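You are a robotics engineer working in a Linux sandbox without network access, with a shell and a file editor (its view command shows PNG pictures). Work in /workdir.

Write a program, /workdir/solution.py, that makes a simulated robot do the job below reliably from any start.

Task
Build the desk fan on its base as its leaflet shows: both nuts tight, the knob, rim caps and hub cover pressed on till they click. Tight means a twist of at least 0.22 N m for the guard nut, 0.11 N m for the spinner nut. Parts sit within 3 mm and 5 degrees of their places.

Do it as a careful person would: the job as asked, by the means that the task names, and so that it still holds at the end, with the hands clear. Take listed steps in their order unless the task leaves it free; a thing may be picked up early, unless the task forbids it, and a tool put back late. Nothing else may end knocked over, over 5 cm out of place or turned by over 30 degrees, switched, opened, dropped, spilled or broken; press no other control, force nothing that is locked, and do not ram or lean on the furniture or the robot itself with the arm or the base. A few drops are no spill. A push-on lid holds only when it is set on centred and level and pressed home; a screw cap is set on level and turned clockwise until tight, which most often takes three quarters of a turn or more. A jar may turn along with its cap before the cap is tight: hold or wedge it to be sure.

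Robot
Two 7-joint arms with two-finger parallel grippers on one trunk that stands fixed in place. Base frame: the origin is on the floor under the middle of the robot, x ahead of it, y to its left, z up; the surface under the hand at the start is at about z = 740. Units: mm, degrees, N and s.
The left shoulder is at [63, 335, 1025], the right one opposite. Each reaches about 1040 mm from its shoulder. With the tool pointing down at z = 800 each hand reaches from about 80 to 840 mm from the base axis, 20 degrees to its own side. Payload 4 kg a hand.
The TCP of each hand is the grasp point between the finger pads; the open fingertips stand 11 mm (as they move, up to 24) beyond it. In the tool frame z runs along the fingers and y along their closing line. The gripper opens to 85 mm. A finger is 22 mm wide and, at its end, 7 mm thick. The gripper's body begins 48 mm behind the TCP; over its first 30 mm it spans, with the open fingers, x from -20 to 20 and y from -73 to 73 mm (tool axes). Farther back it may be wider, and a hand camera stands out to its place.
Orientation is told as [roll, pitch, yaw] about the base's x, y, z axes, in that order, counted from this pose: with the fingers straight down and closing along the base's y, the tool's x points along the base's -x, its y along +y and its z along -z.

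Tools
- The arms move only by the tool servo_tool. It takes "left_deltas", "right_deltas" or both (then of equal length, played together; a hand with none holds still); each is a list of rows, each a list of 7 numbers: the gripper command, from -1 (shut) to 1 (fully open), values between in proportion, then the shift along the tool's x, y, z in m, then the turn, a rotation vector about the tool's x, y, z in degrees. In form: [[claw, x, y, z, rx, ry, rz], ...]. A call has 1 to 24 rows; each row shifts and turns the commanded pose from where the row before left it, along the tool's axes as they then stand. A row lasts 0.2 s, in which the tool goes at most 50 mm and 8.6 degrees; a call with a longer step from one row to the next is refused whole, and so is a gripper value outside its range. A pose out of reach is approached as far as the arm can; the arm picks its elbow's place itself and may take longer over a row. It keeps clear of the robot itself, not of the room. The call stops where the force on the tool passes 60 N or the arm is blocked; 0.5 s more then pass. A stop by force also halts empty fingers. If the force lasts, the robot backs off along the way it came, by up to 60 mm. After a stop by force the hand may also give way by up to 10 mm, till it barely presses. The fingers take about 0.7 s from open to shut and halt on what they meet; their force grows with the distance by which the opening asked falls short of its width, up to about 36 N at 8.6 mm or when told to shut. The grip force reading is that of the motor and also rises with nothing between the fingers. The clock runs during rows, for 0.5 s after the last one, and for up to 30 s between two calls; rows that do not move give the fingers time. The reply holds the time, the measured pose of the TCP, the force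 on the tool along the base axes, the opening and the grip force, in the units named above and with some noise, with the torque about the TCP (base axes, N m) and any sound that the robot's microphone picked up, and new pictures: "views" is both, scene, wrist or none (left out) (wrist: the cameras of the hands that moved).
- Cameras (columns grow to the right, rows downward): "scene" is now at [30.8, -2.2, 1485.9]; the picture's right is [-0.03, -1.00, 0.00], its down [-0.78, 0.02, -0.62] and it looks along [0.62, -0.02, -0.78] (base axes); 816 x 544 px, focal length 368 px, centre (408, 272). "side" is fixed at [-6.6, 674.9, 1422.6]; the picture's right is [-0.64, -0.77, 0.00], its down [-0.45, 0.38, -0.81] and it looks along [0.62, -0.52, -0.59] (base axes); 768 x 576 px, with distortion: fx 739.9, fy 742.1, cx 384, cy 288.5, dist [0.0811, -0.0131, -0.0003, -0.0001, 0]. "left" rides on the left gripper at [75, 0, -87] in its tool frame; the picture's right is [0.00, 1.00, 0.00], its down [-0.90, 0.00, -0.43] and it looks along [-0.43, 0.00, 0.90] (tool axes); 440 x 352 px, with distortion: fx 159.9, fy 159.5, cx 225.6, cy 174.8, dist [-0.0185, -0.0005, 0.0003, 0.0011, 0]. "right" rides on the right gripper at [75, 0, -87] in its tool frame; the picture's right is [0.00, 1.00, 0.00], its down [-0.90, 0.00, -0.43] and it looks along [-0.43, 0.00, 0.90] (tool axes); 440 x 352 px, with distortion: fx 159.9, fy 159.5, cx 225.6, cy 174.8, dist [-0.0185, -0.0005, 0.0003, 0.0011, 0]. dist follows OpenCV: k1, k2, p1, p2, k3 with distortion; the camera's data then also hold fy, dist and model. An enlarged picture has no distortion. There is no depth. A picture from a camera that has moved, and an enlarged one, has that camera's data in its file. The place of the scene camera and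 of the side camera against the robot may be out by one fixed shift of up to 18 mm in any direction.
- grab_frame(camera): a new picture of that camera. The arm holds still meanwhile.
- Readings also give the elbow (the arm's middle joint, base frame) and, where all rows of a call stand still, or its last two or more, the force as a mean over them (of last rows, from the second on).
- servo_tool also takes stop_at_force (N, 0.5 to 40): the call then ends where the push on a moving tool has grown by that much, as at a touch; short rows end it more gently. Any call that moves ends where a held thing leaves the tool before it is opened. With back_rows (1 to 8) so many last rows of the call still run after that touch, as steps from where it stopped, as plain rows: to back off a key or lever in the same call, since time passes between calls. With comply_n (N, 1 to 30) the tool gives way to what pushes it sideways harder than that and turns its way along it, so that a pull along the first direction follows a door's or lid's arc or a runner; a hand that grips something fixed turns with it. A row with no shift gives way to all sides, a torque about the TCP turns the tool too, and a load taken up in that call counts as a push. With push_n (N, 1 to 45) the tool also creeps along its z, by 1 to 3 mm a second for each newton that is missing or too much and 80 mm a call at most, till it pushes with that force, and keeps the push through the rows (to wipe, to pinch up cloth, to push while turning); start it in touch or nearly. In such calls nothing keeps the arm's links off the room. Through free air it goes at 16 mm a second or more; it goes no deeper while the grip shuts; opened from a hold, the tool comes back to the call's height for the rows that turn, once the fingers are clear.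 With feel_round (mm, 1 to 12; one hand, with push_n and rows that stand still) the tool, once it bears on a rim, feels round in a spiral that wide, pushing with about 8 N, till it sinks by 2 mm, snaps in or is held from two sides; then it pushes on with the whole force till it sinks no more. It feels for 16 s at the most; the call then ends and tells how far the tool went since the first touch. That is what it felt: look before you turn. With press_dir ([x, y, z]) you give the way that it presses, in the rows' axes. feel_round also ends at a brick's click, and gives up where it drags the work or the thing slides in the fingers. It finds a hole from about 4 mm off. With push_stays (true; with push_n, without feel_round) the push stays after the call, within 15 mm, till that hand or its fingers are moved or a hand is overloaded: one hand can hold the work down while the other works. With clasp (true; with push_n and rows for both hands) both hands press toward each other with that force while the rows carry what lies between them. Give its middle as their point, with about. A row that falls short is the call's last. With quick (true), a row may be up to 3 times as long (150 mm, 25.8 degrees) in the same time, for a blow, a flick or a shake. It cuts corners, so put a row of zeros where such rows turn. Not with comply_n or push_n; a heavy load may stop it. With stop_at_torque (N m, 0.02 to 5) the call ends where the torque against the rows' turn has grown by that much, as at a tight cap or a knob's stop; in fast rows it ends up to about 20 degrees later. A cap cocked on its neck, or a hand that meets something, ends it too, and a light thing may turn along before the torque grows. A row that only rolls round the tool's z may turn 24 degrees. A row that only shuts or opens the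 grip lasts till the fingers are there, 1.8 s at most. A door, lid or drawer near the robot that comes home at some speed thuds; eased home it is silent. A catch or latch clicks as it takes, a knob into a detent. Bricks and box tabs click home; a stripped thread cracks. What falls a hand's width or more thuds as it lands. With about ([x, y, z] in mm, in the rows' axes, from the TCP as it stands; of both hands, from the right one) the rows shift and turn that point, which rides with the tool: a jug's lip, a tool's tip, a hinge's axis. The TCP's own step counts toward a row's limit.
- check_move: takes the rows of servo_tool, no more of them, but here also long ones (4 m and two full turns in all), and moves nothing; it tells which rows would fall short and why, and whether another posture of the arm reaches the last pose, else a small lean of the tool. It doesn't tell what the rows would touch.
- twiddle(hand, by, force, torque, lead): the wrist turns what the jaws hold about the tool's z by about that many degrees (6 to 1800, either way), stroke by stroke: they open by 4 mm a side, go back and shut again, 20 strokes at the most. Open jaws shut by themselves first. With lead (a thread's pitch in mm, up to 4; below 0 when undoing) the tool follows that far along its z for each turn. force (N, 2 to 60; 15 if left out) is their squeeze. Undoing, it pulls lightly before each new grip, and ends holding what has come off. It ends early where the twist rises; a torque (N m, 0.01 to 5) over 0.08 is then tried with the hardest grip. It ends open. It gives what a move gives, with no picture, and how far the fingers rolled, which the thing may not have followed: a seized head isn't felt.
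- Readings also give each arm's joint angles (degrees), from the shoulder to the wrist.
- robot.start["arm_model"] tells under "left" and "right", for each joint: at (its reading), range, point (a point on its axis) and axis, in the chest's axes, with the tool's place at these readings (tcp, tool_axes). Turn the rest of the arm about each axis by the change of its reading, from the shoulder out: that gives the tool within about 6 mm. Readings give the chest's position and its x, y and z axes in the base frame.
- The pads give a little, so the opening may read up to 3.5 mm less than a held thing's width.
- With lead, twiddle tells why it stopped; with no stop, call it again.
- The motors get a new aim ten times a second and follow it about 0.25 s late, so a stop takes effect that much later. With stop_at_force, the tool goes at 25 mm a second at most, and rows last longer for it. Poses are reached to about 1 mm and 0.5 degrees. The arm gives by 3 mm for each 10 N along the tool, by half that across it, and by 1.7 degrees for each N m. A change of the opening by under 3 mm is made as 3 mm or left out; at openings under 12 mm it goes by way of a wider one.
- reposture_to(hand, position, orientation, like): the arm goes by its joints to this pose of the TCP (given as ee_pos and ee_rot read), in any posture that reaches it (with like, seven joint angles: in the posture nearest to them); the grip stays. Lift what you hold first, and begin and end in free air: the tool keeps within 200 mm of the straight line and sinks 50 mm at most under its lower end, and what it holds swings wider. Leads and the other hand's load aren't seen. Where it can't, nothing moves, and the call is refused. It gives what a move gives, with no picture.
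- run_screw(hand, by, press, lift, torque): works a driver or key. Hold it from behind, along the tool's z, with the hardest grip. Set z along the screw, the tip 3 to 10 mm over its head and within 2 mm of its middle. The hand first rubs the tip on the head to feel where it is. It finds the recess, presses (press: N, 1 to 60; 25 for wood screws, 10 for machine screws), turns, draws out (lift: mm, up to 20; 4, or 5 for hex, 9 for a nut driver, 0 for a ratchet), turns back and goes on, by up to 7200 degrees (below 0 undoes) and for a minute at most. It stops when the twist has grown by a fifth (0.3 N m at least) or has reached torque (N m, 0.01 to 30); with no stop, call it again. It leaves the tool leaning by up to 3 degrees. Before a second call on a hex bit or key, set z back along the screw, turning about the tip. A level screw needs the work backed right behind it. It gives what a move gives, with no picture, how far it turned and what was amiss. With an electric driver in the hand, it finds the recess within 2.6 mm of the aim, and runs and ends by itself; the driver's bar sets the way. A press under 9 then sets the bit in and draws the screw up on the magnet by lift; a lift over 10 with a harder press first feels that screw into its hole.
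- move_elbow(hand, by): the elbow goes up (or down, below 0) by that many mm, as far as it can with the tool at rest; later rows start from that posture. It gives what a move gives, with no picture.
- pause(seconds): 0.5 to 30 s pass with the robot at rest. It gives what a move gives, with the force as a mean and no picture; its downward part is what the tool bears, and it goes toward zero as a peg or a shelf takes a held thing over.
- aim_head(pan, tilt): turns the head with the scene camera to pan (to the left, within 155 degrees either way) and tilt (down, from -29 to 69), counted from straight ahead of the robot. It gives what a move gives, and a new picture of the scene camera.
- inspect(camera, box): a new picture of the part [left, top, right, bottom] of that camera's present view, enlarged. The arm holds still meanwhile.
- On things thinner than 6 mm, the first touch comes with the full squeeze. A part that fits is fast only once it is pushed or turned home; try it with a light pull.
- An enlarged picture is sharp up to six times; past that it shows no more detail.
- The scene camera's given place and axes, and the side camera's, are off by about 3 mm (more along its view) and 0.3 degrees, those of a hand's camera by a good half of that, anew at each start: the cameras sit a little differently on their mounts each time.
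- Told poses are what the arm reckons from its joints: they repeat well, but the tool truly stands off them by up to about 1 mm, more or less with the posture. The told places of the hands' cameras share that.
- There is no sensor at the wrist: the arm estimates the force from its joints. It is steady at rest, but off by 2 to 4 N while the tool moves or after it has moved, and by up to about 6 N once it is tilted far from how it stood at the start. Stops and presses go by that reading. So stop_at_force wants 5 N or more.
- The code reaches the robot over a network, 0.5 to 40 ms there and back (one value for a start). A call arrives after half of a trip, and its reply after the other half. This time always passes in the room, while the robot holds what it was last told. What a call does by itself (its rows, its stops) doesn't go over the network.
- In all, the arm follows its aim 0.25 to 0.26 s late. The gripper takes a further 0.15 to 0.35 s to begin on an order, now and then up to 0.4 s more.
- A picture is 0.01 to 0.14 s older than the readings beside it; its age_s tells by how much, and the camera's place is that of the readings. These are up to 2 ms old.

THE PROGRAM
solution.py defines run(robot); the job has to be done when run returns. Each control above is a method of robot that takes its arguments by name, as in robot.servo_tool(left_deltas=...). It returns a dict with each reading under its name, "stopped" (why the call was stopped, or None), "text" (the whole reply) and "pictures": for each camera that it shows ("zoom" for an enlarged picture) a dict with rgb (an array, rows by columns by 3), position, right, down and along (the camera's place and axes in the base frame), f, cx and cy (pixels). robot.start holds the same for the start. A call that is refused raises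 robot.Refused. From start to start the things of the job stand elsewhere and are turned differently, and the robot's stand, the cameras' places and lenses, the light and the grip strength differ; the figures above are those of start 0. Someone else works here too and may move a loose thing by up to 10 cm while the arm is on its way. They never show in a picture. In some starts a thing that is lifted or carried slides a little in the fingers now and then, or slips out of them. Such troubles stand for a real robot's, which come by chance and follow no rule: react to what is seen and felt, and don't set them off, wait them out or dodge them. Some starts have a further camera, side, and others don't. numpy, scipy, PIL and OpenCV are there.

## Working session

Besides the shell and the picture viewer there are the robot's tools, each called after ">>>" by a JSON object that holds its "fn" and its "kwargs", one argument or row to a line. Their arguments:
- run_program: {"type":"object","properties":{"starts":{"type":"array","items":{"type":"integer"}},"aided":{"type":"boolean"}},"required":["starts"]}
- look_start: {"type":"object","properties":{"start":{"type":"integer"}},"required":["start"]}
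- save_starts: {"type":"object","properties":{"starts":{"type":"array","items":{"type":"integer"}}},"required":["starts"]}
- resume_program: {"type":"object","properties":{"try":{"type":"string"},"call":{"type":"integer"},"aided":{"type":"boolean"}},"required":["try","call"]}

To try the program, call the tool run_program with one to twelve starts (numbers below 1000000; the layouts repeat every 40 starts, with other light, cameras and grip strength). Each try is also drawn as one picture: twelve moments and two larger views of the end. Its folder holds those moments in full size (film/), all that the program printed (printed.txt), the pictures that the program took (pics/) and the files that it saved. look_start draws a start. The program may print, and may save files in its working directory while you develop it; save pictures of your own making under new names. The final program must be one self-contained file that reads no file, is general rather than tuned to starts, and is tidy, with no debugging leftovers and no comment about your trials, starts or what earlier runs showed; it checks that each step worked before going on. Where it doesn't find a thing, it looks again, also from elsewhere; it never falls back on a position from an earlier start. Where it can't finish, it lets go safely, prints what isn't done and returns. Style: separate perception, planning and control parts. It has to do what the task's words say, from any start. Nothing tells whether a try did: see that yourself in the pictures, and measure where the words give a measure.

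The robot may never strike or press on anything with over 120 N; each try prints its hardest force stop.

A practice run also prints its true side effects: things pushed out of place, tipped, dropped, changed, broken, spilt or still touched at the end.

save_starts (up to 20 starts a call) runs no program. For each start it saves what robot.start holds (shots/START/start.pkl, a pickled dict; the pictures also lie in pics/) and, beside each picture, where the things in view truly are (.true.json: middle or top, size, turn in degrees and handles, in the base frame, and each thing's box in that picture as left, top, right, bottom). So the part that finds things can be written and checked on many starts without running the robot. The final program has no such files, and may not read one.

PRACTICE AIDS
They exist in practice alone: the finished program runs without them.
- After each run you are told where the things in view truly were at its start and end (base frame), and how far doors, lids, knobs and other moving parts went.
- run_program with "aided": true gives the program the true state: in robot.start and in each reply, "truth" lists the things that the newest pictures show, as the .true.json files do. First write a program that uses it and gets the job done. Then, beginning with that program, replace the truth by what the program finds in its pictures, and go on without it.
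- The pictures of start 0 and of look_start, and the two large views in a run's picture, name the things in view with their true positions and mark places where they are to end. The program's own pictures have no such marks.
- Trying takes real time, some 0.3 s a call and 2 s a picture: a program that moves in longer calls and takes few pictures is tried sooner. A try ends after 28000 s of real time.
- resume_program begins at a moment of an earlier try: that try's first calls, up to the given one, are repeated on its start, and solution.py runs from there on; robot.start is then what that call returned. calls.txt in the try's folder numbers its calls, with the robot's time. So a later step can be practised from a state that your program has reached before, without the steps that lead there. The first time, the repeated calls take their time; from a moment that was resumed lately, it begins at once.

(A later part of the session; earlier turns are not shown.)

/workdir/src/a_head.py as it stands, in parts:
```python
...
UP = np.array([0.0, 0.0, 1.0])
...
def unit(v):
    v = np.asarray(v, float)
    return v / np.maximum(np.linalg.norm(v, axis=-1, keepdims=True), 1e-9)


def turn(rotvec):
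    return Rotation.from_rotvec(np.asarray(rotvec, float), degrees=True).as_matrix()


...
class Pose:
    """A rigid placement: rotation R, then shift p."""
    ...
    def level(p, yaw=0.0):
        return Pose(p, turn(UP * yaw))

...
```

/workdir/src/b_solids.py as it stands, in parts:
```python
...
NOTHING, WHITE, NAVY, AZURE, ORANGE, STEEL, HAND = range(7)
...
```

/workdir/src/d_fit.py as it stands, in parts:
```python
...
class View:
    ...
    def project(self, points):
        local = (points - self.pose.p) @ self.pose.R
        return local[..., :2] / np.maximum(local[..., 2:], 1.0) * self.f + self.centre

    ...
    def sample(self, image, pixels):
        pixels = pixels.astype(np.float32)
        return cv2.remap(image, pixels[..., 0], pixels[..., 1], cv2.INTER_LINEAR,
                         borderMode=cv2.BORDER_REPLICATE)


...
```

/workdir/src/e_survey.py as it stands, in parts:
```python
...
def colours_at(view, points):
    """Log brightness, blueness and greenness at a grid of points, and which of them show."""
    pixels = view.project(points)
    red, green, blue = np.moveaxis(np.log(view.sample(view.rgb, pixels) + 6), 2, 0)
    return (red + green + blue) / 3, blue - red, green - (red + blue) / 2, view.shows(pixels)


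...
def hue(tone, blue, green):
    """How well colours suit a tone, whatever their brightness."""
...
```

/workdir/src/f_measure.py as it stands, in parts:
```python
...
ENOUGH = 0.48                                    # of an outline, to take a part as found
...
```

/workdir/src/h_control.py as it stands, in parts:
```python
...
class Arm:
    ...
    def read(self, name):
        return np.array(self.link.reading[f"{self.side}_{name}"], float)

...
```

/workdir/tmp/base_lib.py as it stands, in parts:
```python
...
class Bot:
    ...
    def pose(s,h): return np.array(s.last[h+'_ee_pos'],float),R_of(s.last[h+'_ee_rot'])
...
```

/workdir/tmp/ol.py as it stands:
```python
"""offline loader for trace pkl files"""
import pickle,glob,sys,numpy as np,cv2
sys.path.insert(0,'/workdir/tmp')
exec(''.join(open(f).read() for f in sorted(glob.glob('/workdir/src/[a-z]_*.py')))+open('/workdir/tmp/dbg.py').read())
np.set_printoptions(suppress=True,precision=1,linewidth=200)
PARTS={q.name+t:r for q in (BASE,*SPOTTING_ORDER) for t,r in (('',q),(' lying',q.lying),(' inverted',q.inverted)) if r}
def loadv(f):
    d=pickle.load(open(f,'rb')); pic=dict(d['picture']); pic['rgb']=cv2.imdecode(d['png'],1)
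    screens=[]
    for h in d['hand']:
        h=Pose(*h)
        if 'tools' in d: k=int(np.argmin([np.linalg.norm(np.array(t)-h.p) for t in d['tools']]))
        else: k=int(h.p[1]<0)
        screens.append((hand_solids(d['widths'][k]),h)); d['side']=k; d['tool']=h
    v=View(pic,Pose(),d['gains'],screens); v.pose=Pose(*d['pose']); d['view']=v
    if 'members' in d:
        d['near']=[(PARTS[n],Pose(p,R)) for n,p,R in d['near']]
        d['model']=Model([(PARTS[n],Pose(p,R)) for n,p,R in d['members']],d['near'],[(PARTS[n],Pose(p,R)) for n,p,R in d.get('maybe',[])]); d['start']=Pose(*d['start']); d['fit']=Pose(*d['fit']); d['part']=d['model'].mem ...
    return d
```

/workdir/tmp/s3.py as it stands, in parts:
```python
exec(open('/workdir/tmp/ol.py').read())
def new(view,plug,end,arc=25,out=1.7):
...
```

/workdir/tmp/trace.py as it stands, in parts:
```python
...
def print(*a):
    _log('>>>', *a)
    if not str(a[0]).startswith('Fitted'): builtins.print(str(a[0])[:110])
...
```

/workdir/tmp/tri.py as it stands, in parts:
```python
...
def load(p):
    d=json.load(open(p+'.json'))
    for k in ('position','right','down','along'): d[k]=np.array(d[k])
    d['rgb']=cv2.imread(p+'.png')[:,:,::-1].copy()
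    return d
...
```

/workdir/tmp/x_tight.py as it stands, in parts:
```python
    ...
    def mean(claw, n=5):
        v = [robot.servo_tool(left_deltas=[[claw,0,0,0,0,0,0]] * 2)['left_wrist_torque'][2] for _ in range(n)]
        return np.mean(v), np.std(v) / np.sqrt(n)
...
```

```bash
cd /workdir; grep -h "drop [0-9]" runs/058_start{6,11,33}/trace.txt runs/055_*/trace.txt | grep propeller | cut -c1-150; python3 - <<'E'
import glob,pickle
rows=[]
for f in sorted(glob.glob('runs/*/o*_locate_loose_propeller.pkl')):
    d=pickle.load(open(f,'rb'))
    t=[u for u in (d.get('truth') or []) if 'prop' in u['name']]
    rows.append((f, t and t[0]['tilt'], d['support']))
print(len(rows), 'with truth', sum(r[1]!=[] for r in rows))
for r in rows:
    if r[1]!=[] and r[1]>10: print(r)
E
```

```text
[ 192.3 #120] >>> drop 1 propeller: rel [ -17. -209.   13.] tilt 180
[ 249.6 #159] >>> drop 2 propeller: rel [ -2.   5. 136.] tilt 180
[ 194.8 #118] >>> drop 1 propeller: rel [  43. -174.   17.] tilt 180
[ 274.4 #167] >>> drop 2 propeller: rel [  63. -244.   18.] tilt 3
[ 335.8 #204] >>> drop 3 propeller: rel [  52. -138.   17.] tilt 180
[ 461.4 #284] >>> drop 4 propeller: rel [ 43. -48. 128.] tilt 177
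[ 189.4 #121] >>> drop 1 propeller: rel [-10.  63. 144.] tilt 9
[ 269.4 #174] >>> drop 2 propeller: rel [-38. 168.  19.] tilt 6
[ 329.1 #211] >>> drop 3 propeller: rel None tilt None
[ 384.8 #246] >>> drop 4 propeller: rel [ 76. 116.  13.] tilt 180
[ 474.9 #303] >>> drop 5 propeller: rel [ 21. 214.  13.] tilt 0
[ 192.3 #122] >>> drop 1 propeller: rel [-16.  53. 139.] tilt 15
[ 337.8 #224] >>> drop 2 propeller: rel [-21.  53. 152.] tilt 14
[ 470.5 #311] >>> drop 3 propeller: rel [  6.   0. 136.] tilt 0
352 with truth 324
('runs/043_start123/o055_locate_loose_propeller.pkl', 14, 0.1)
('runs/043_start123/o061_locate_loose_propeller.pkl', 14, 0.1323529411764706)
('runs/043_start123/o062_locate_loose_propeller.pkl', 14, 0.1276595744680851)
('runs/043_start123/o063_locate_loose_propeller.pkl', 14, 0.47297297297297297)
('runs/043_start123/o064_locate_loose_propeller.pkl', 14, 0.19718309859154928)
('runs/043_start123/o065_locate_loose_propeller.pkl', 14, 0.2112676056338028)
('runs/043_start123/o066_locate_loose_propeller.pkl', 14, 0.4507042253521127)
('runs/043_start123/o067_locate_loose_propeller.pkl', 14, 0.27848101265822783)
('runs/043_start123/o068_locate_loose_propeller.pkl', 14, 0.4852941176470588)
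('runs/043_start123/o069_locate_loose_propeller.pkl', 14, 0.3333333333333333)
('runs/043_start123/o075_locate_loose_propeller.pkl', 14, 0.14285714285714285)
('runs/043_start123/o076_locate_loose_propeller.pkl', 14, 0.43243243243243246)
('runs/043_start123/o077_locate_loose_propeller.pkl', 14, 0.15151515151515152)
('runs/043_start123/o078_locate_loose_propeller.pkl', 14, 0.22535211267605634)
('runs/043_start123/o079_locate_loose_propeller.pkl', 14, 0.22535211267605634)
('runs/043_start123/o080_locate_loose_propeller.pkl', 14, 0.47619047619047616)
('runs/043_start123/o081_locate_loose_propeller.pkl', 14, 0.39436619718309857)
('runs/043_start123/o082_locate_loose_propeller.pkl', 14, 0.31645569620253167)
('runs/043_start123/o083_locate_loose_propeller.pkl', 14, 0.4782608695652174)
('runs/043_start123/o084_locate_loose_propeller.pkl', 14, 0.7380952380952381)
('runs/043_start123/o085_locate_loose_propeller.pkl', 14, 0.3620689655172414)
('runs/043_start123/o091_locate_loose_propeller.pkl', 14, 0.12857142857142856)
('runs/043_start123/o092_locate_loose_propeller.pkl', 14, 0.4533333333333333)
('runs/043_start123/o093_locate_loose_propeller.pkl', 14, 0.14583333333333334)
('runs/043_start123/o094_locate_loose_propeller.pkl', 14, 0.2222222222222222)
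('runs/043_start123/o095_locate_loose_propeller.pkl', 14, 0.19444444444444445)
('runs/043_start123/o096_locate_loose_propeller.pkl', 14, 0.058823529411764705)
('runs/043_start123/o097_locate_loose_propeller.pkl', 14, 0.3194444444444444)
('runs/043_start123/o098_locate_loose_propeller.pkl', 14, 0.02564102564102564)
('runs/043_start123/o099_locate_loose_propeller.pkl', 14, 0.463768115942029)
('runs/043_start123/o100_locate_loose_propeller.pkl', 14, 0.7142857142857143)
('runs/043_start123/o101_locate_loose_propeller.pkl', 14, 0.30158730158730157)
('runs/043_start123/o107_locate_loose_propeller.pkl', 14, 0.12244897959183673)
('runs/043_start123/o108_locate_loose_propeller.pkl', 14, 0.4473684210526316)
('runs/043_start123/o109_locate_loose_propeller.pkl', 14, 0.10204081632653061)
('runs/043_start123/o110_locate_loose_propeller.pkl', 14, 0.2112676056338028)
('runs/043_start123/o111_locate_loose_propeller.pkl', 14, 0.2112676056338028)
('runs/043_start123/o112_locate_loose_propeller.pkl', 14, 0.4507042253521127)
('runs/043_start123/o113_locate_loose_propeller.pkl', 14, 0.03896103896103896)
('runs/043_start123/o114_locate_loose_propeller.pkl', 14, 0.4782608695652174)
('runs/043_start123/o115_locate_loose_propeller.pkl', 14, 0.6976744186046512)
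('runs/043_start123/o116_locate_loose_propeller.pkl', 14, 0.35)
('runs/043_start123/o122_locate_loose_propeller.pkl', 14, 0.14285714285714285)
('runs/043_start123/o123_locate_loose_propeller.pkl', 14, 0.4266666666666667)
('runs/043_start123/o124_locate_loose_propeller.pkl', 14, 0.18604651162790697)
('runs/043_start123/o125_locate_loose_propeller.pkl', 14, 0.2112676056338028)
('runs/043_start123/o126_locate_loose_propeller.pkl', 14, 0.2112676056338028)
('runs/043_start123/o127_locate_loose_propeller.pkl', 14, 0.4084507042253521)
('runs/043_start123/o128_locate_loose_propeller.pkl', 14, 0.27848101265822783)
('runs/043_start123/o129_locate_loose_propeller.pkl', 14, 0.4852941176470588)
('runs/043_start123/o130_locate_loose_propeller.pkl', 14, 0.41818181818181815)
('runs/043_start123/o136_locate_loose_propeller.pkl', 14, 0.16326530612244897)
('runs/043_start123/o137_locate_loose_propeller.pkl', 14, 0.5135135135135135)
('runs/043_start123/o138_locate_loose_propeller.pkl', 14, 0.547945205479452)
('runs/043_start123/o139_locate_loose_propeller.pkl', 14, 0.4520547945205479)
('runs/054_start0/o034_locate_loose_propeller.pkl', 15, 0.10256410256410256)
('runs/054_start0/o035_locate_loose_propeller.pkl', 15, 0.42424242424242425)
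('runs/054_start0/o036_locate_loose_propeller.pkl', 15, 0.5238095238095238)
('runs/054_start0/o037_locate_loose_propeller.pkl', 15, 0.21428571428571427)
('runs/054_start0/o043_locate_loose_propeller.pkl', 15, 0.10256410256410256)
('runs/054_start0/o044_locate_loose_propeller.pkl', 15, 0.36363636363636365)
('runs/054_start0/o045_locate_loose_propeller.pkl', 15, 0.2777777777777778)
('runs/054_start0/o046_locate_loose_propeller.pkl', 15, 0.1506849315068493)
('runs/054_start0/o047_locate_loose_propeller.pkl', 15, 0.20833333333333334)
('runs/054_start0/o048_locate_loose_propeller.pkl', 15, 0.3888888888888889)
('runs/054_start0/o049_locate_loose_propeller.pkl', 15, 0.4788732394366197)
('runs/054_start0/o050_locate_loose_propeller.pkl', 15, 0.08)
('runs/054_start0/o051_locate_loose_propeller.pkl', 15, 0.041666666666666664)
('runs/054_start0/o052_locate_loose_propeller.pkl', 15, 0.5714285714285714)
('runs/054_start0/o053_locate_loose_propeller.pkl', 15, 0.4266666666666667)
('runs/054_start0/o059_locate_loose_propeller.pkl', 15, 0.10256410256410256)
('runs/054_start0/o060_locate_loose_propeller.pkl', 15, 0.3787878787878788)
('runs/054_start0/o061_locate_loose_propeller.pkl', 15, 0.125)
('runs/054_start0/o062_locate_loose_propeller.pkl', 15, 0.1527777777777778)
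('runs/054_start0/o063_locate_loose_propeller.pkl', 15, 0.20833333333333334)
('runs/054_start0/o064_locate_loose_propeller.pkl', 15, 0.39436619718309857)
('runs/054_start0/o065_locate_loose_propeller.pkl', 15, 0.5211267605633803)
('runs/054_start0/o066_locate_loose_propeller.pkl', 15, 0.4657534246575342)
('runs/054_start0/o072_locate_loose_propeller.pkl', 15, 0.10256410256410256)
('runs/054_start0/o073_locate_loose_propeller.pkl', 15, 0.3484848484848485)
('runs/054_start0/o074_locate_loose_propeller.pkl', 15, 0.4117647058823529)
('runs/054_start0/o075_locate_loose_propeller.pkl', 15, 0.1232876712328767)
('runs/054_start0/o076_locate_loose_propeller.pkl', 15, 0.1111111111111111)
('runs/054_start0/o077_locate_loose_propeller.pkl', 15, 0.4647887323943662)
('runs/054_start0/o078_locate_loose_propeller.pkl', 15, 0.49295774647887325)
('runs/054_start0/o079_locate_loose_propeller.pkl', 15, 0.4166666666666667)
('runs/055_start0/o033_locate_loose_propeller.pkl', 15, 0.0)
('runs/055_start0/o038_locate_loose_propeller.pkl', 15, 0.0)
('runs/055_start0/o043_locate_loose_propeller.pkl', 15, 0.0)
('runs/055_start0/o044_locate_loose_propeller.pkl', 15, 0.0)
('runs/055_start0/o045_locate_loose_propeller.pkl', 15, 0.6363636363636364)
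('runs/055_start0/o046_locate_loose_propeller.pkl', 15, 0.0)
('runs/055_start0/o051_locate_loose_propeller.pkl', 15, 0.0)
('runs/055_start0/o052_locate_loose_propeller.pkl', 15, 0.0)
('runs/055_start0/o053_locate_loose_propeller.pkl', 15, 0.0)
('runs/055_start0/o054_locate_loose_propeller.pkl', 15, 0.8493150684931506)
('runs/055_start0/o055_locate_loose_propeller.pkl', 15, 1.0)
('runs/055_start0/o056_locate_loose_propeller.pkl', 15, 0.9382716049382716)
('runs/055_start0/o065_locate_loose_propeller.pkl', 14, 0.0)
('runs/055_start0/o070_locate_loose_propeller.pkl', 14, 0.0)
('runs/055_start0/o075_locate_loose_propeller.pkl', 14, 0.0)
('runs/055_start0/o076_locate_loose_propeller.pkl', 14, 0.0)
('runs/055_start0/o077_locate_loose_propeller.pkl', 14, 0.0)
('runs/055_start0/o078_locate_loose_propeller.pkl', 14, 1.0)
('runs/055_start0/o079_locate_loose_propeller.pkl', 14, 0.8450704225352113)
('runs/055_start0/o080_locate_loose_propeller.pkl', 14, 0.76)
('runs/055_start0/o081_locate_loose_propeller.pkl', 11, 1.0)
('runs/055_start0/o082_locate_loose_propeller.pkl', 11, 0.8169014084507042)
('runs/058_start11/o031_locate_loose_propeller.pkl', 180, 1.0)
('runs/058_start11/o032_locate_loose_propeller.pkl', 180, 1.0)
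('runs/058_start11/o033_locate_loose_propeller.pkl', 180, 1.0)
('runs/058_start11/o034_locate_loose_propeller.pkl', 180, 1.0)
('runs/058_start11/o048_locate_loose_propeller.pkl', 180, 0.9506172839506173)
('runs/058_start11/o049_locate_loose_propeller.pkl', 180, 0.9027777777777778)
('runs/058_start11/o050_locate_loose_propeller.pkl', 180, 1.0)
('runs/058_start11/o051_locate_loose_propeller.pkl', 180, 1.0)
('runs/058_start11/o059_locate_loose_propeller.pkl', 180, 1.0)
('runs/058_start11/o060_locate_loose_propeller.pkl', 180, 1.0)
('runs/058_start33/o056_locate_loose_propeller.pkl', 180, 0.9647058823529412)
('runs/058_start33/o057_locate_loose_propeller.pkl', 180, 0.9722222222222222)
('runs/058_start33/o062_locate_loose_propeller.pkl', 180, 0.9883720930232558)
('runs/058_start33/o063_locate_loose_propeller.pkl', 180, 0.9166666666666666)
('runs/058_start33/o068_locate_loose_propeller.pkl', 180, 1.0)
('runs/058_start33/o069_locate_loose_propeller.pkl', 180, 0.9863013698630136)
('runs/058_start6/o031_locate_loose_propeller.pkl', 180, 1.0)
('runs/058_start6/o032_locate_loose_propeller.pkl', 180, 1.0)
```

```bash
cd /workdir; cat > tmp/pm.py <<'E'
import sys,pickle,cv2,numpy as np
ims=[]
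for f in sys.argv[2:]:
    d=pickle.load(open(f,'rb')); im=cv2.imdecode(d['png'],1)[...,::-1]
    im=cv2.resize(im,(520,416)).copy(); cv2.putText(im,f[5:32],(4,14),0,0.5,(0,255,255),1); ims.append(im)
c=int(sys.argv[1])
while len(ims)%c: ims.append(0*ims[0])
cv2.imwrite('tmp/m.png',np.vstack([np.hstack(ims[i:i+c]) for i in range(0,len(ims),c)]))
E
python3 tmp/pm.py 3 runs/058_start11/o0{25,26,31,32}_locate_loose_propeller.pkl runs/058_start33/o0{56,57}_locate_loose_propeller.pkl runs/058_start6/o0{25,26,32}_locate_loose_propeller.pkl; python3 - <<'E'
import pickle
d=pickle.load(open('/workdir/runs/058_start11/o032_locate_loose_propeller.pkl','rb'))
print([t for t in d['truth'] if 'prop' in t['name']], d['picture'])
E
cat tmp/dbg.py
```

```text
[{'name': 'fan propeller', 'centre': [507.0, -150.0, 757.0], 'size': [125.0, 133.0, 26.0], 'yaw': 68.0, 'tilt': 180, 'foot_top_z': [744.0, 770.0]}] {'position': array([ 575.6, -131.2,  926.5]), 'right': array([ 3.465e-01, -9.381e-01,  5.000e-04]), 'down': array([-0.8472, -0.3127,  0.4295]), 'along': array([-0.4027, -0.1492, -0.9031]), 'f': 351.1, 'cx': 221.9, 'cy': 218.9, 'age_s': 0.048}


def overlay(view, model, pose, name=None, scale=1.5):
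    o=Outline(view,model,pose)
    im=cv2.resize((255*np.clip(view.rgb[:,:,::-1]/255.,0,1)**0.7).astype(np.uint8),None,fx=scale,fy=scale,interpolation=cv2.INTER_CUBIC)
    if len(o.points):
        off,st=o.find(pose,4)
        for u,d,s in zip(view.project(pose(o.points)),off,st):
            cv2.circle(im,tuple(np.round(((u+.5)*scale-.5)*16).astype(int)),14,(0,255,0) if s>0 and abs(d)<2 else (0,0,255),-1,cv2.LINE_AA,4)
    if name: cv2.imwrite(name+'.jpg',im)
    return im
def show(p): return f"{p.p.round(1)} yaw {p.yaw:.1f} tilt {p.tilt:.1f}"
TRUE_NAMES={'base':'desk fan base','pegged guard':'pegged fan guard','propeller':'fan propeller','domed guard':'domed fan guard','knob':'fan speed knob'}
def true_poses(things,part):
    out=[]
    for t in things:
        if t['name']==TRUE_NAMES.get(part.name,part.name):
            p=np.r_[t['centre'][:2],t['foot_top_z'][0]]; yaw=t['yaw']
            if part is BASE: yaw-=90; p=p-31*heading(yaw)
            if part is PROPELLER: p=p-8*heading(yaw)
            out.append(Pose.level(p,yaw))
    return out
```

View /workdir/tmp/m.png

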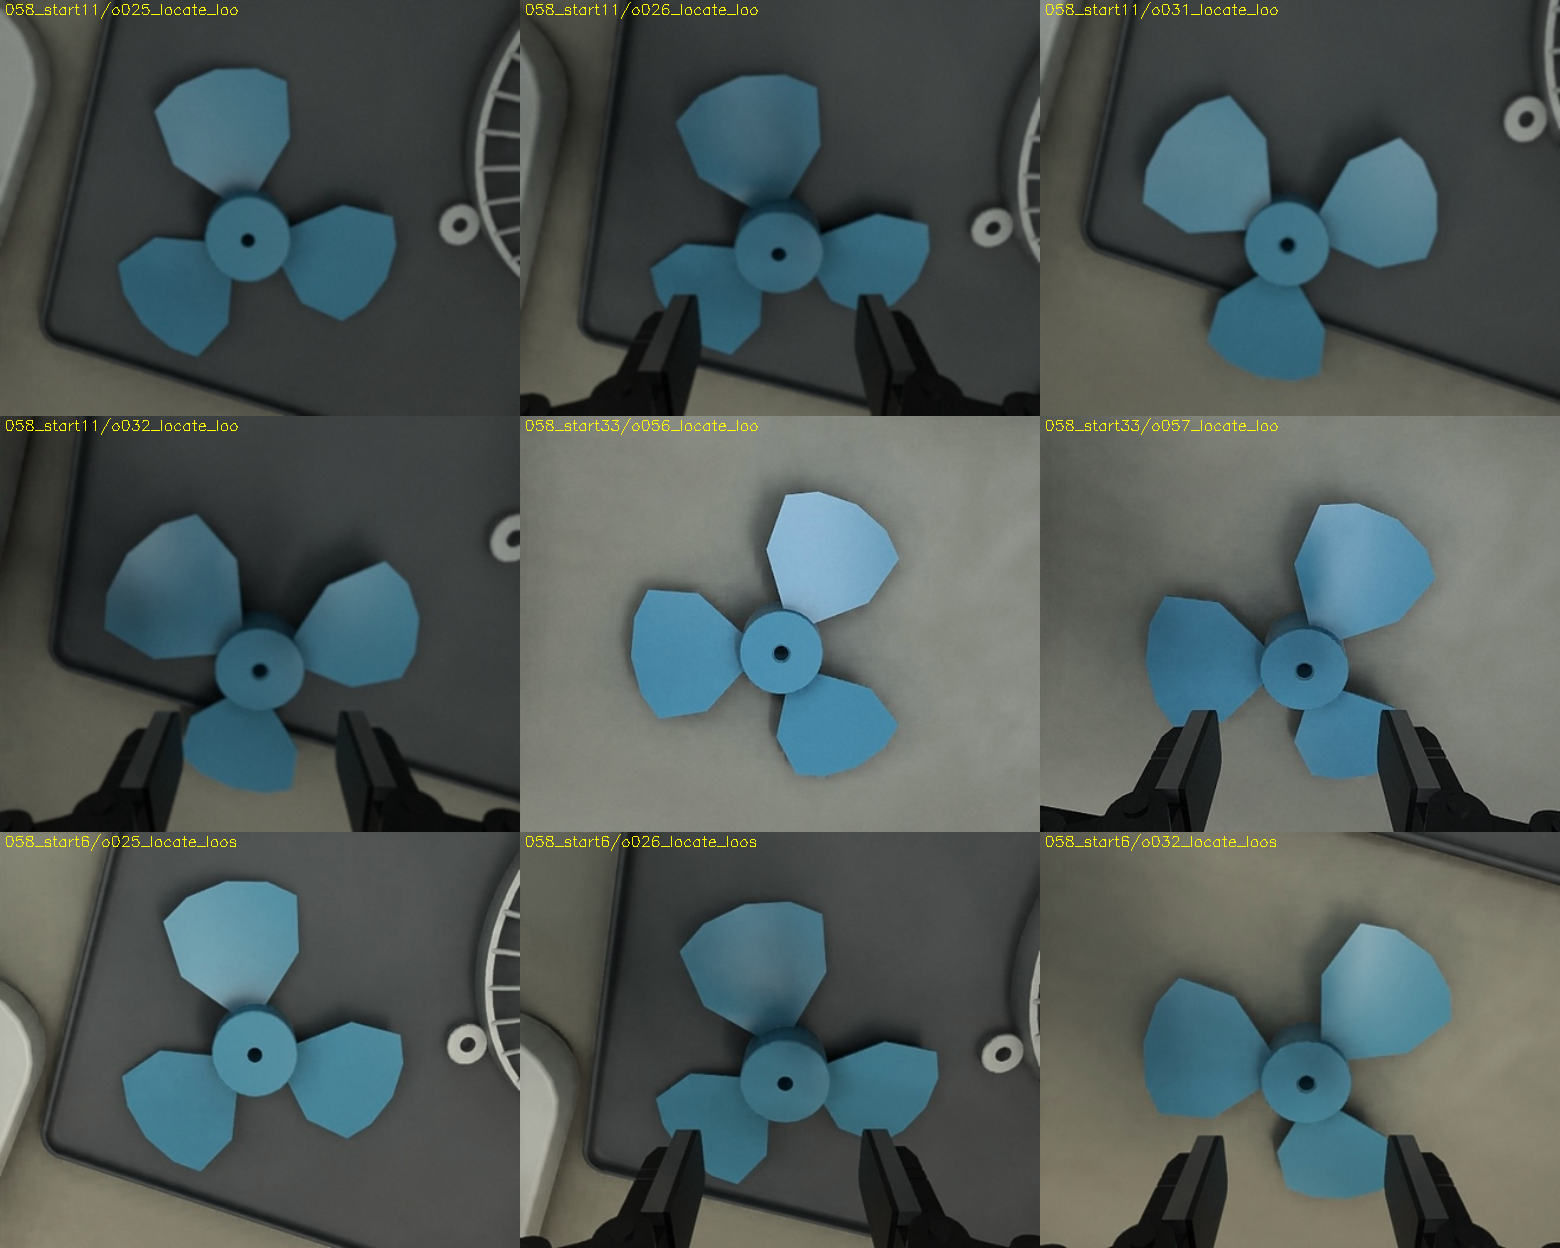

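```bash
cd /workdir; cat > tmp/b1.py <<'E'
exec(open('tmp/ol.py').read())
from scipy.optimize import minimize
data=[]
for f in sorted(glob.glob('runs/0[45]*/o*_locate_loose_propeller.pkl')):
    d=pickle.load(open(f,'rb'))
    t=[u for u in (d.get('truth') or []) if 'prop' in u['name']]
    if t and t[0]['tilt'] in (0,180) and d['support']>0.85 and t[0]['foot_top_z'][0]<746:
        data.append((f,t[0]['tilt'],t[0]['yaw']))
print(len(data))
sel=[x for x in data if x[1]==0][::7][:22]+[x for x in data if x[1]==180][:8]
V=[(loadv(f),tilt,yaw) for f,tilt,yaw in sel]
def corners(q):
    half=np.array([q[0:2],q[2:4],q[4:6]])
    xy=np.r_[half*[1,-1],[[q[6],0]],half[::-1]]
    return np.c_[xy,q[7]*xy[:,1]]
def edge(q):
    c=corners(q); s=np.linspace(0.1,0.9,6)[:,None,None]
    pts=(c[:-1]*(1-s)+c[1:]*s).reshape(-1,3); n=np.tile(unit(np.cross(c[1:]-c[:-1],UP)),(6,1))
    return pts,n
def score(d,q,z,yaws,w):
    pts,n=edge(q); v=d['view']; out=[]
    for s in (-w,w):
        P=np.array([np.concatenate([(pts+s*n)@turn(UP*(y+k)).T for k in (0,120,240)]) for y in yaws])+UP*z
        out.append(v.sample(v.cues,v.project(d['fit'](P)))[...,1])
    return (out[0]-out[1]).mean(1)/np.percentile(v.cues[...,1],92)
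q=np.array([22,10.5,36.4,26.4,59.3,28.9,70,0.0,7.5])
for k in (-0.22,0,0.22):
    q[7]=k; print(k,np.mean([score(d,q,7.5 if t==0 else 18.5,np.arange(0,120,2.),1.5).max() for d,t,y in V]))
best=max((-0.22,0.22),key=lambda k:np.mean([score(d,np.r_[q[:7],k],7.5 if t==0 else 18.5,np.arange(0,120,2.),1.5).max() for d,t,y in V])); q[7]=best
for w in (1.5,0.8):
    Y=[np.arange(0,120,.5)[score(d,q,q[8] if t==0 else 26-q[8],np.arange(0,120,.5),w).argmax()] for d,t,y in V]
    f=lambda x:-np.mean([score(d,x*S,(x*S)[8] if t==0 else 26-(x*S)[8],[y0],w)[0] for (d,t,y),y0 in zip(V,Y)])
    S=np.array([1,1,1,1,1,1,1,.03,1]); r=minimize(f,q/S,method='Powell',options=dict(xtol=.05,ftol=1e-3,maxfev=600),bounds=[(a-3,a+3) for a in q/S]); q=r.x*S; print(q.round(2).tolist(),r.fun)
ims=[]
for (d,t,y),y0 in list(zip(V,Y))[::5]:
    v=d['view']; im=np.uint8(np.clip(v.rgb[...,::-1],0,255)); im=cv2.resize(im,None,fx=1.2,fy=1.2)
    for k in (0,120,240):
        P=corners(q)@turn(UP*(y0+k)).T+UP*(q[8] if t==0 else 26-q[8]); u=(v.project(d['fit'](P))+.5)*1.2-.5
        cv2.polylines(im,[np.int32(u*16)],False,(0,0,255),1,cv2.LINE_AA,4)
    ims.append(im)
cv2.imwrite('tmp/m.png',np.vstack([np.hstack(ims[:3]),np.hstack(ims[3:6])]))
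E
time python3 tmp/b1.py
```

```text
156
-0.22 0.34241986
0 0.47217628
0.22 0.5857755
[23.0, 13.47, 37.11, 26.66, 61.4, 29.02, 72.02, 0.21, 8.17] -0.7632905
[23.17, 13.73, 37.02, 26.62, 61.71, 28.96, 71.87, 0.21, 8.28] -0.47651052
real	0m14.829s
user	0m14.843s
sys	0m0.092s
```

View /workdir/tmp/m.png

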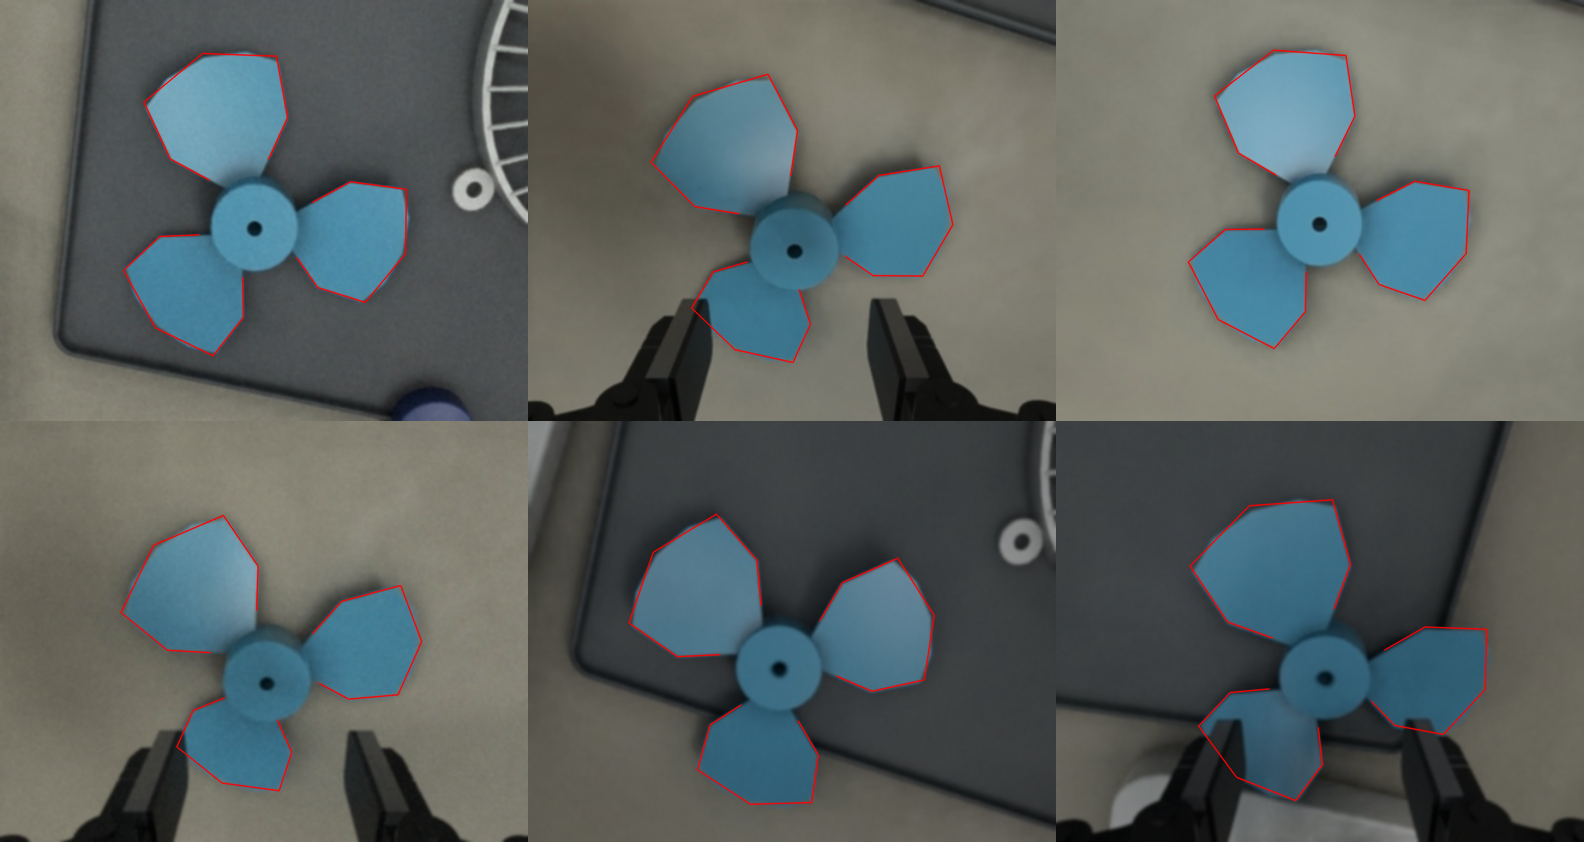

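```bash
cd /workdir; cat > tmp/b2.py <<'E'
exec(open('tmp/ol.py').read())
BLADE = np.array([(x, y, 0.21 * y) for x, y in ((23, -13.6), (37, -26.6), (61.7, -29), (70, -10),
                                                (70, 10), (61.7, 29), (37, 26.6), (23, 13.6))])
def match_blades(view, pose, z):
    edge, middle = np.linspace(BLADE[:-1], BLADE[1:], 5).reshape(-1, 3), BLADE.mean(0)
    yaws = np.arange(0, 360, 1.5)
    inside, outside = (
        hue(AZURE, *colours_at(view, pose([Pose.level(UP * z, yaw)(middle + scale * (edge - middle)) for yaw in yaws]))[1:3]) for scale in (0.93, 1.07))
    match = (inside - outside).mean(1).reshape(3, -1).mean(0)
    return match.max(), yaws[match.argmax()]
rows=[]
for f in sorted(glob.glob('runs/0[345]*/o*_locate_loose_propeller.pkl')):
    d=pickle.load(open(f,'rb'))
    t=[u for u in (d.get('truth') or []) if 'prop' in u['name']]
    if d['support']>ENOUGH:
        d=loadv(f)
        a,b=(match_blades(d['view'],d['fit'],z)[0] for z in (8.2,17.8))
        rows.append((f[5:22],t[0]['tilt'] if t else -1,round(d['fit'].tilt),round(d['support'],2),round(a,2),round(b,2)))
up=[r for r in rows if r[1]<90]; print(len(up),len(rows))
print('UP worst'); [print(r) for r in sorted(up,key=lambda r:r[4]-r[5])[:22]]
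print('INV'); [print(r) for r in rows if r[1]>=90]
E
time python3 tmp/b2.py
```

```text
230 248
UP worst
('058_start33/o055_', -1, 0, 0.97, np.float32(0.37), np.float32(0.84))
('058_start33/o054_', -1, 0, 0.99, np.float32(0.59), np.float32(0.91))
('055_start18/o039_', 0, 7, 0.83, np.float32(0.31), np.float32(0.38))
('058_start33/o089_', 0, 40, 0.92, np.float32(0.12), np.float32(0.17))
('058_start33/o117_', 0, 41, 0.94, np.float32(0.09), np.float32(0.13))
('043_start123/o129', 14, 0, 0.49, np.float32(0.13), np.float32(0.15))
('058_start33/o106_', 0, 39, 0.97, np.float32(0.1), np.float32(0.12))
('058_start33/o107_', 0, 40, 0.92, np.float32(0.1), np.float32(0.12))
('055_start0/o056_l', 15, 20, 0.94, np.float32(0.4), np.float32(0.42))
('055_start0/o082_l', 11, 0, 0.82, np.float32(0.32), np.float32(0.33))
('043_start123/o068', 14, 0, 0.49, np.float32(0.13), np.float32(0.14))
('055_start0/o045_l', 15, 22, 0.64, np.float32(0.04), np.float32(0.05))
('054_start0/o065_l', 15, 0, 0.52, np.float32(0.02), np.float32(0.03))
('054_start0/o078_l', 15, 0, 0.49, np.float32(0.02), np.float32(0.03))
('055_start0/o081_l', 11, 0, 1.0, np.float32(0.34), np.float32(0.35))
('043_start123/o137', 14, 0, 0.51, np.float32(0.1), np.float32(0.1))
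('043_start123/o138', 14, 0, 0.55, np.float32(0.18), np.float32(0.18))
('058_start33/o119_', 0, 17, 0.81, np.float32(0.33), np.float32(0.33))
('054_start0/o036_l', 15, 0, 0.52, np.float32(0.11), np.float32(0.1))
('043_start123/o115', 14, 0, 0.7, np.float32(0.16), np.float32(0.11))
('043_start123/o100', 14, 0, 0.71, np.float32(0.17), np.float32(0.12))
('043_start123/o084', 14, 0, 0.74, np.float32(0.19), np.float32(0.13))
INV
('058_start11/o031_', 180, 0, 1.0, np.float32(0.57), np.float32(0.92))
('058_start11/o032_', 180, 0, 1.0, np.float32(0.39), np.float32(0.82))
('058_start11/o033_', 180, 0, 1.0, np.float32(0.62), np.float32(0.92))
('058_start11/o034_', 180, 0, 1.0, np.float32(0.37), np.float32(0.95))
('058_start11/o048_', 180, 0, 0.95, np.float32(0.46), np.float32(0.91))
('058_start11/o049_', 180, 0, 0.9, np.float32(0.35), np.float32(0.78))
('058_start11/o050_', 180, 0, 1.0, np.float32(0.62), np.float32(0.96))
('058_start11/o051_', 180, 0, 1.0, np.float32(0.39), np.float32(0.88))
('058_start11/o059_', 180, 0, 1.0, np.float32(0.64), np.float32(0.94))
('058_start11/o060_', 180, 0, 1.0, np.float32(0.39), np.float32(0.88))
('058_start33/o056_', 180, 0, 0.96, np.float32(0.52), np.float32(0.87))
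('058_start33/o057_', 180, 0, 0.97, np.float32(0.36), np.float32(0.81))
('058_start33/o062_', 180, 0, 0.99, np.float32(0.55), np.float32(0.94))
('058_start33/o063_', 180, 0, 0.92, np.float32(0.31), np.float32(0.75))
('058_start33/o068_', 180, 0, 1.0, np.float32(0.54), np.float32(0.93))
('058_start33/o069_', 180, 0, 0.99, np.float32(0.34), np.float32(0.81))
('058_start6/o031_l', 180, 0, 1.0, np.float32(0.62), np.float32(0.9))
('058_start6/o032_l', 180, 0, 1.0, np.float32(0.36), np.float32(0.9))
real	0m4.899s
user	0m5.038s
sys	0m0.056s
```

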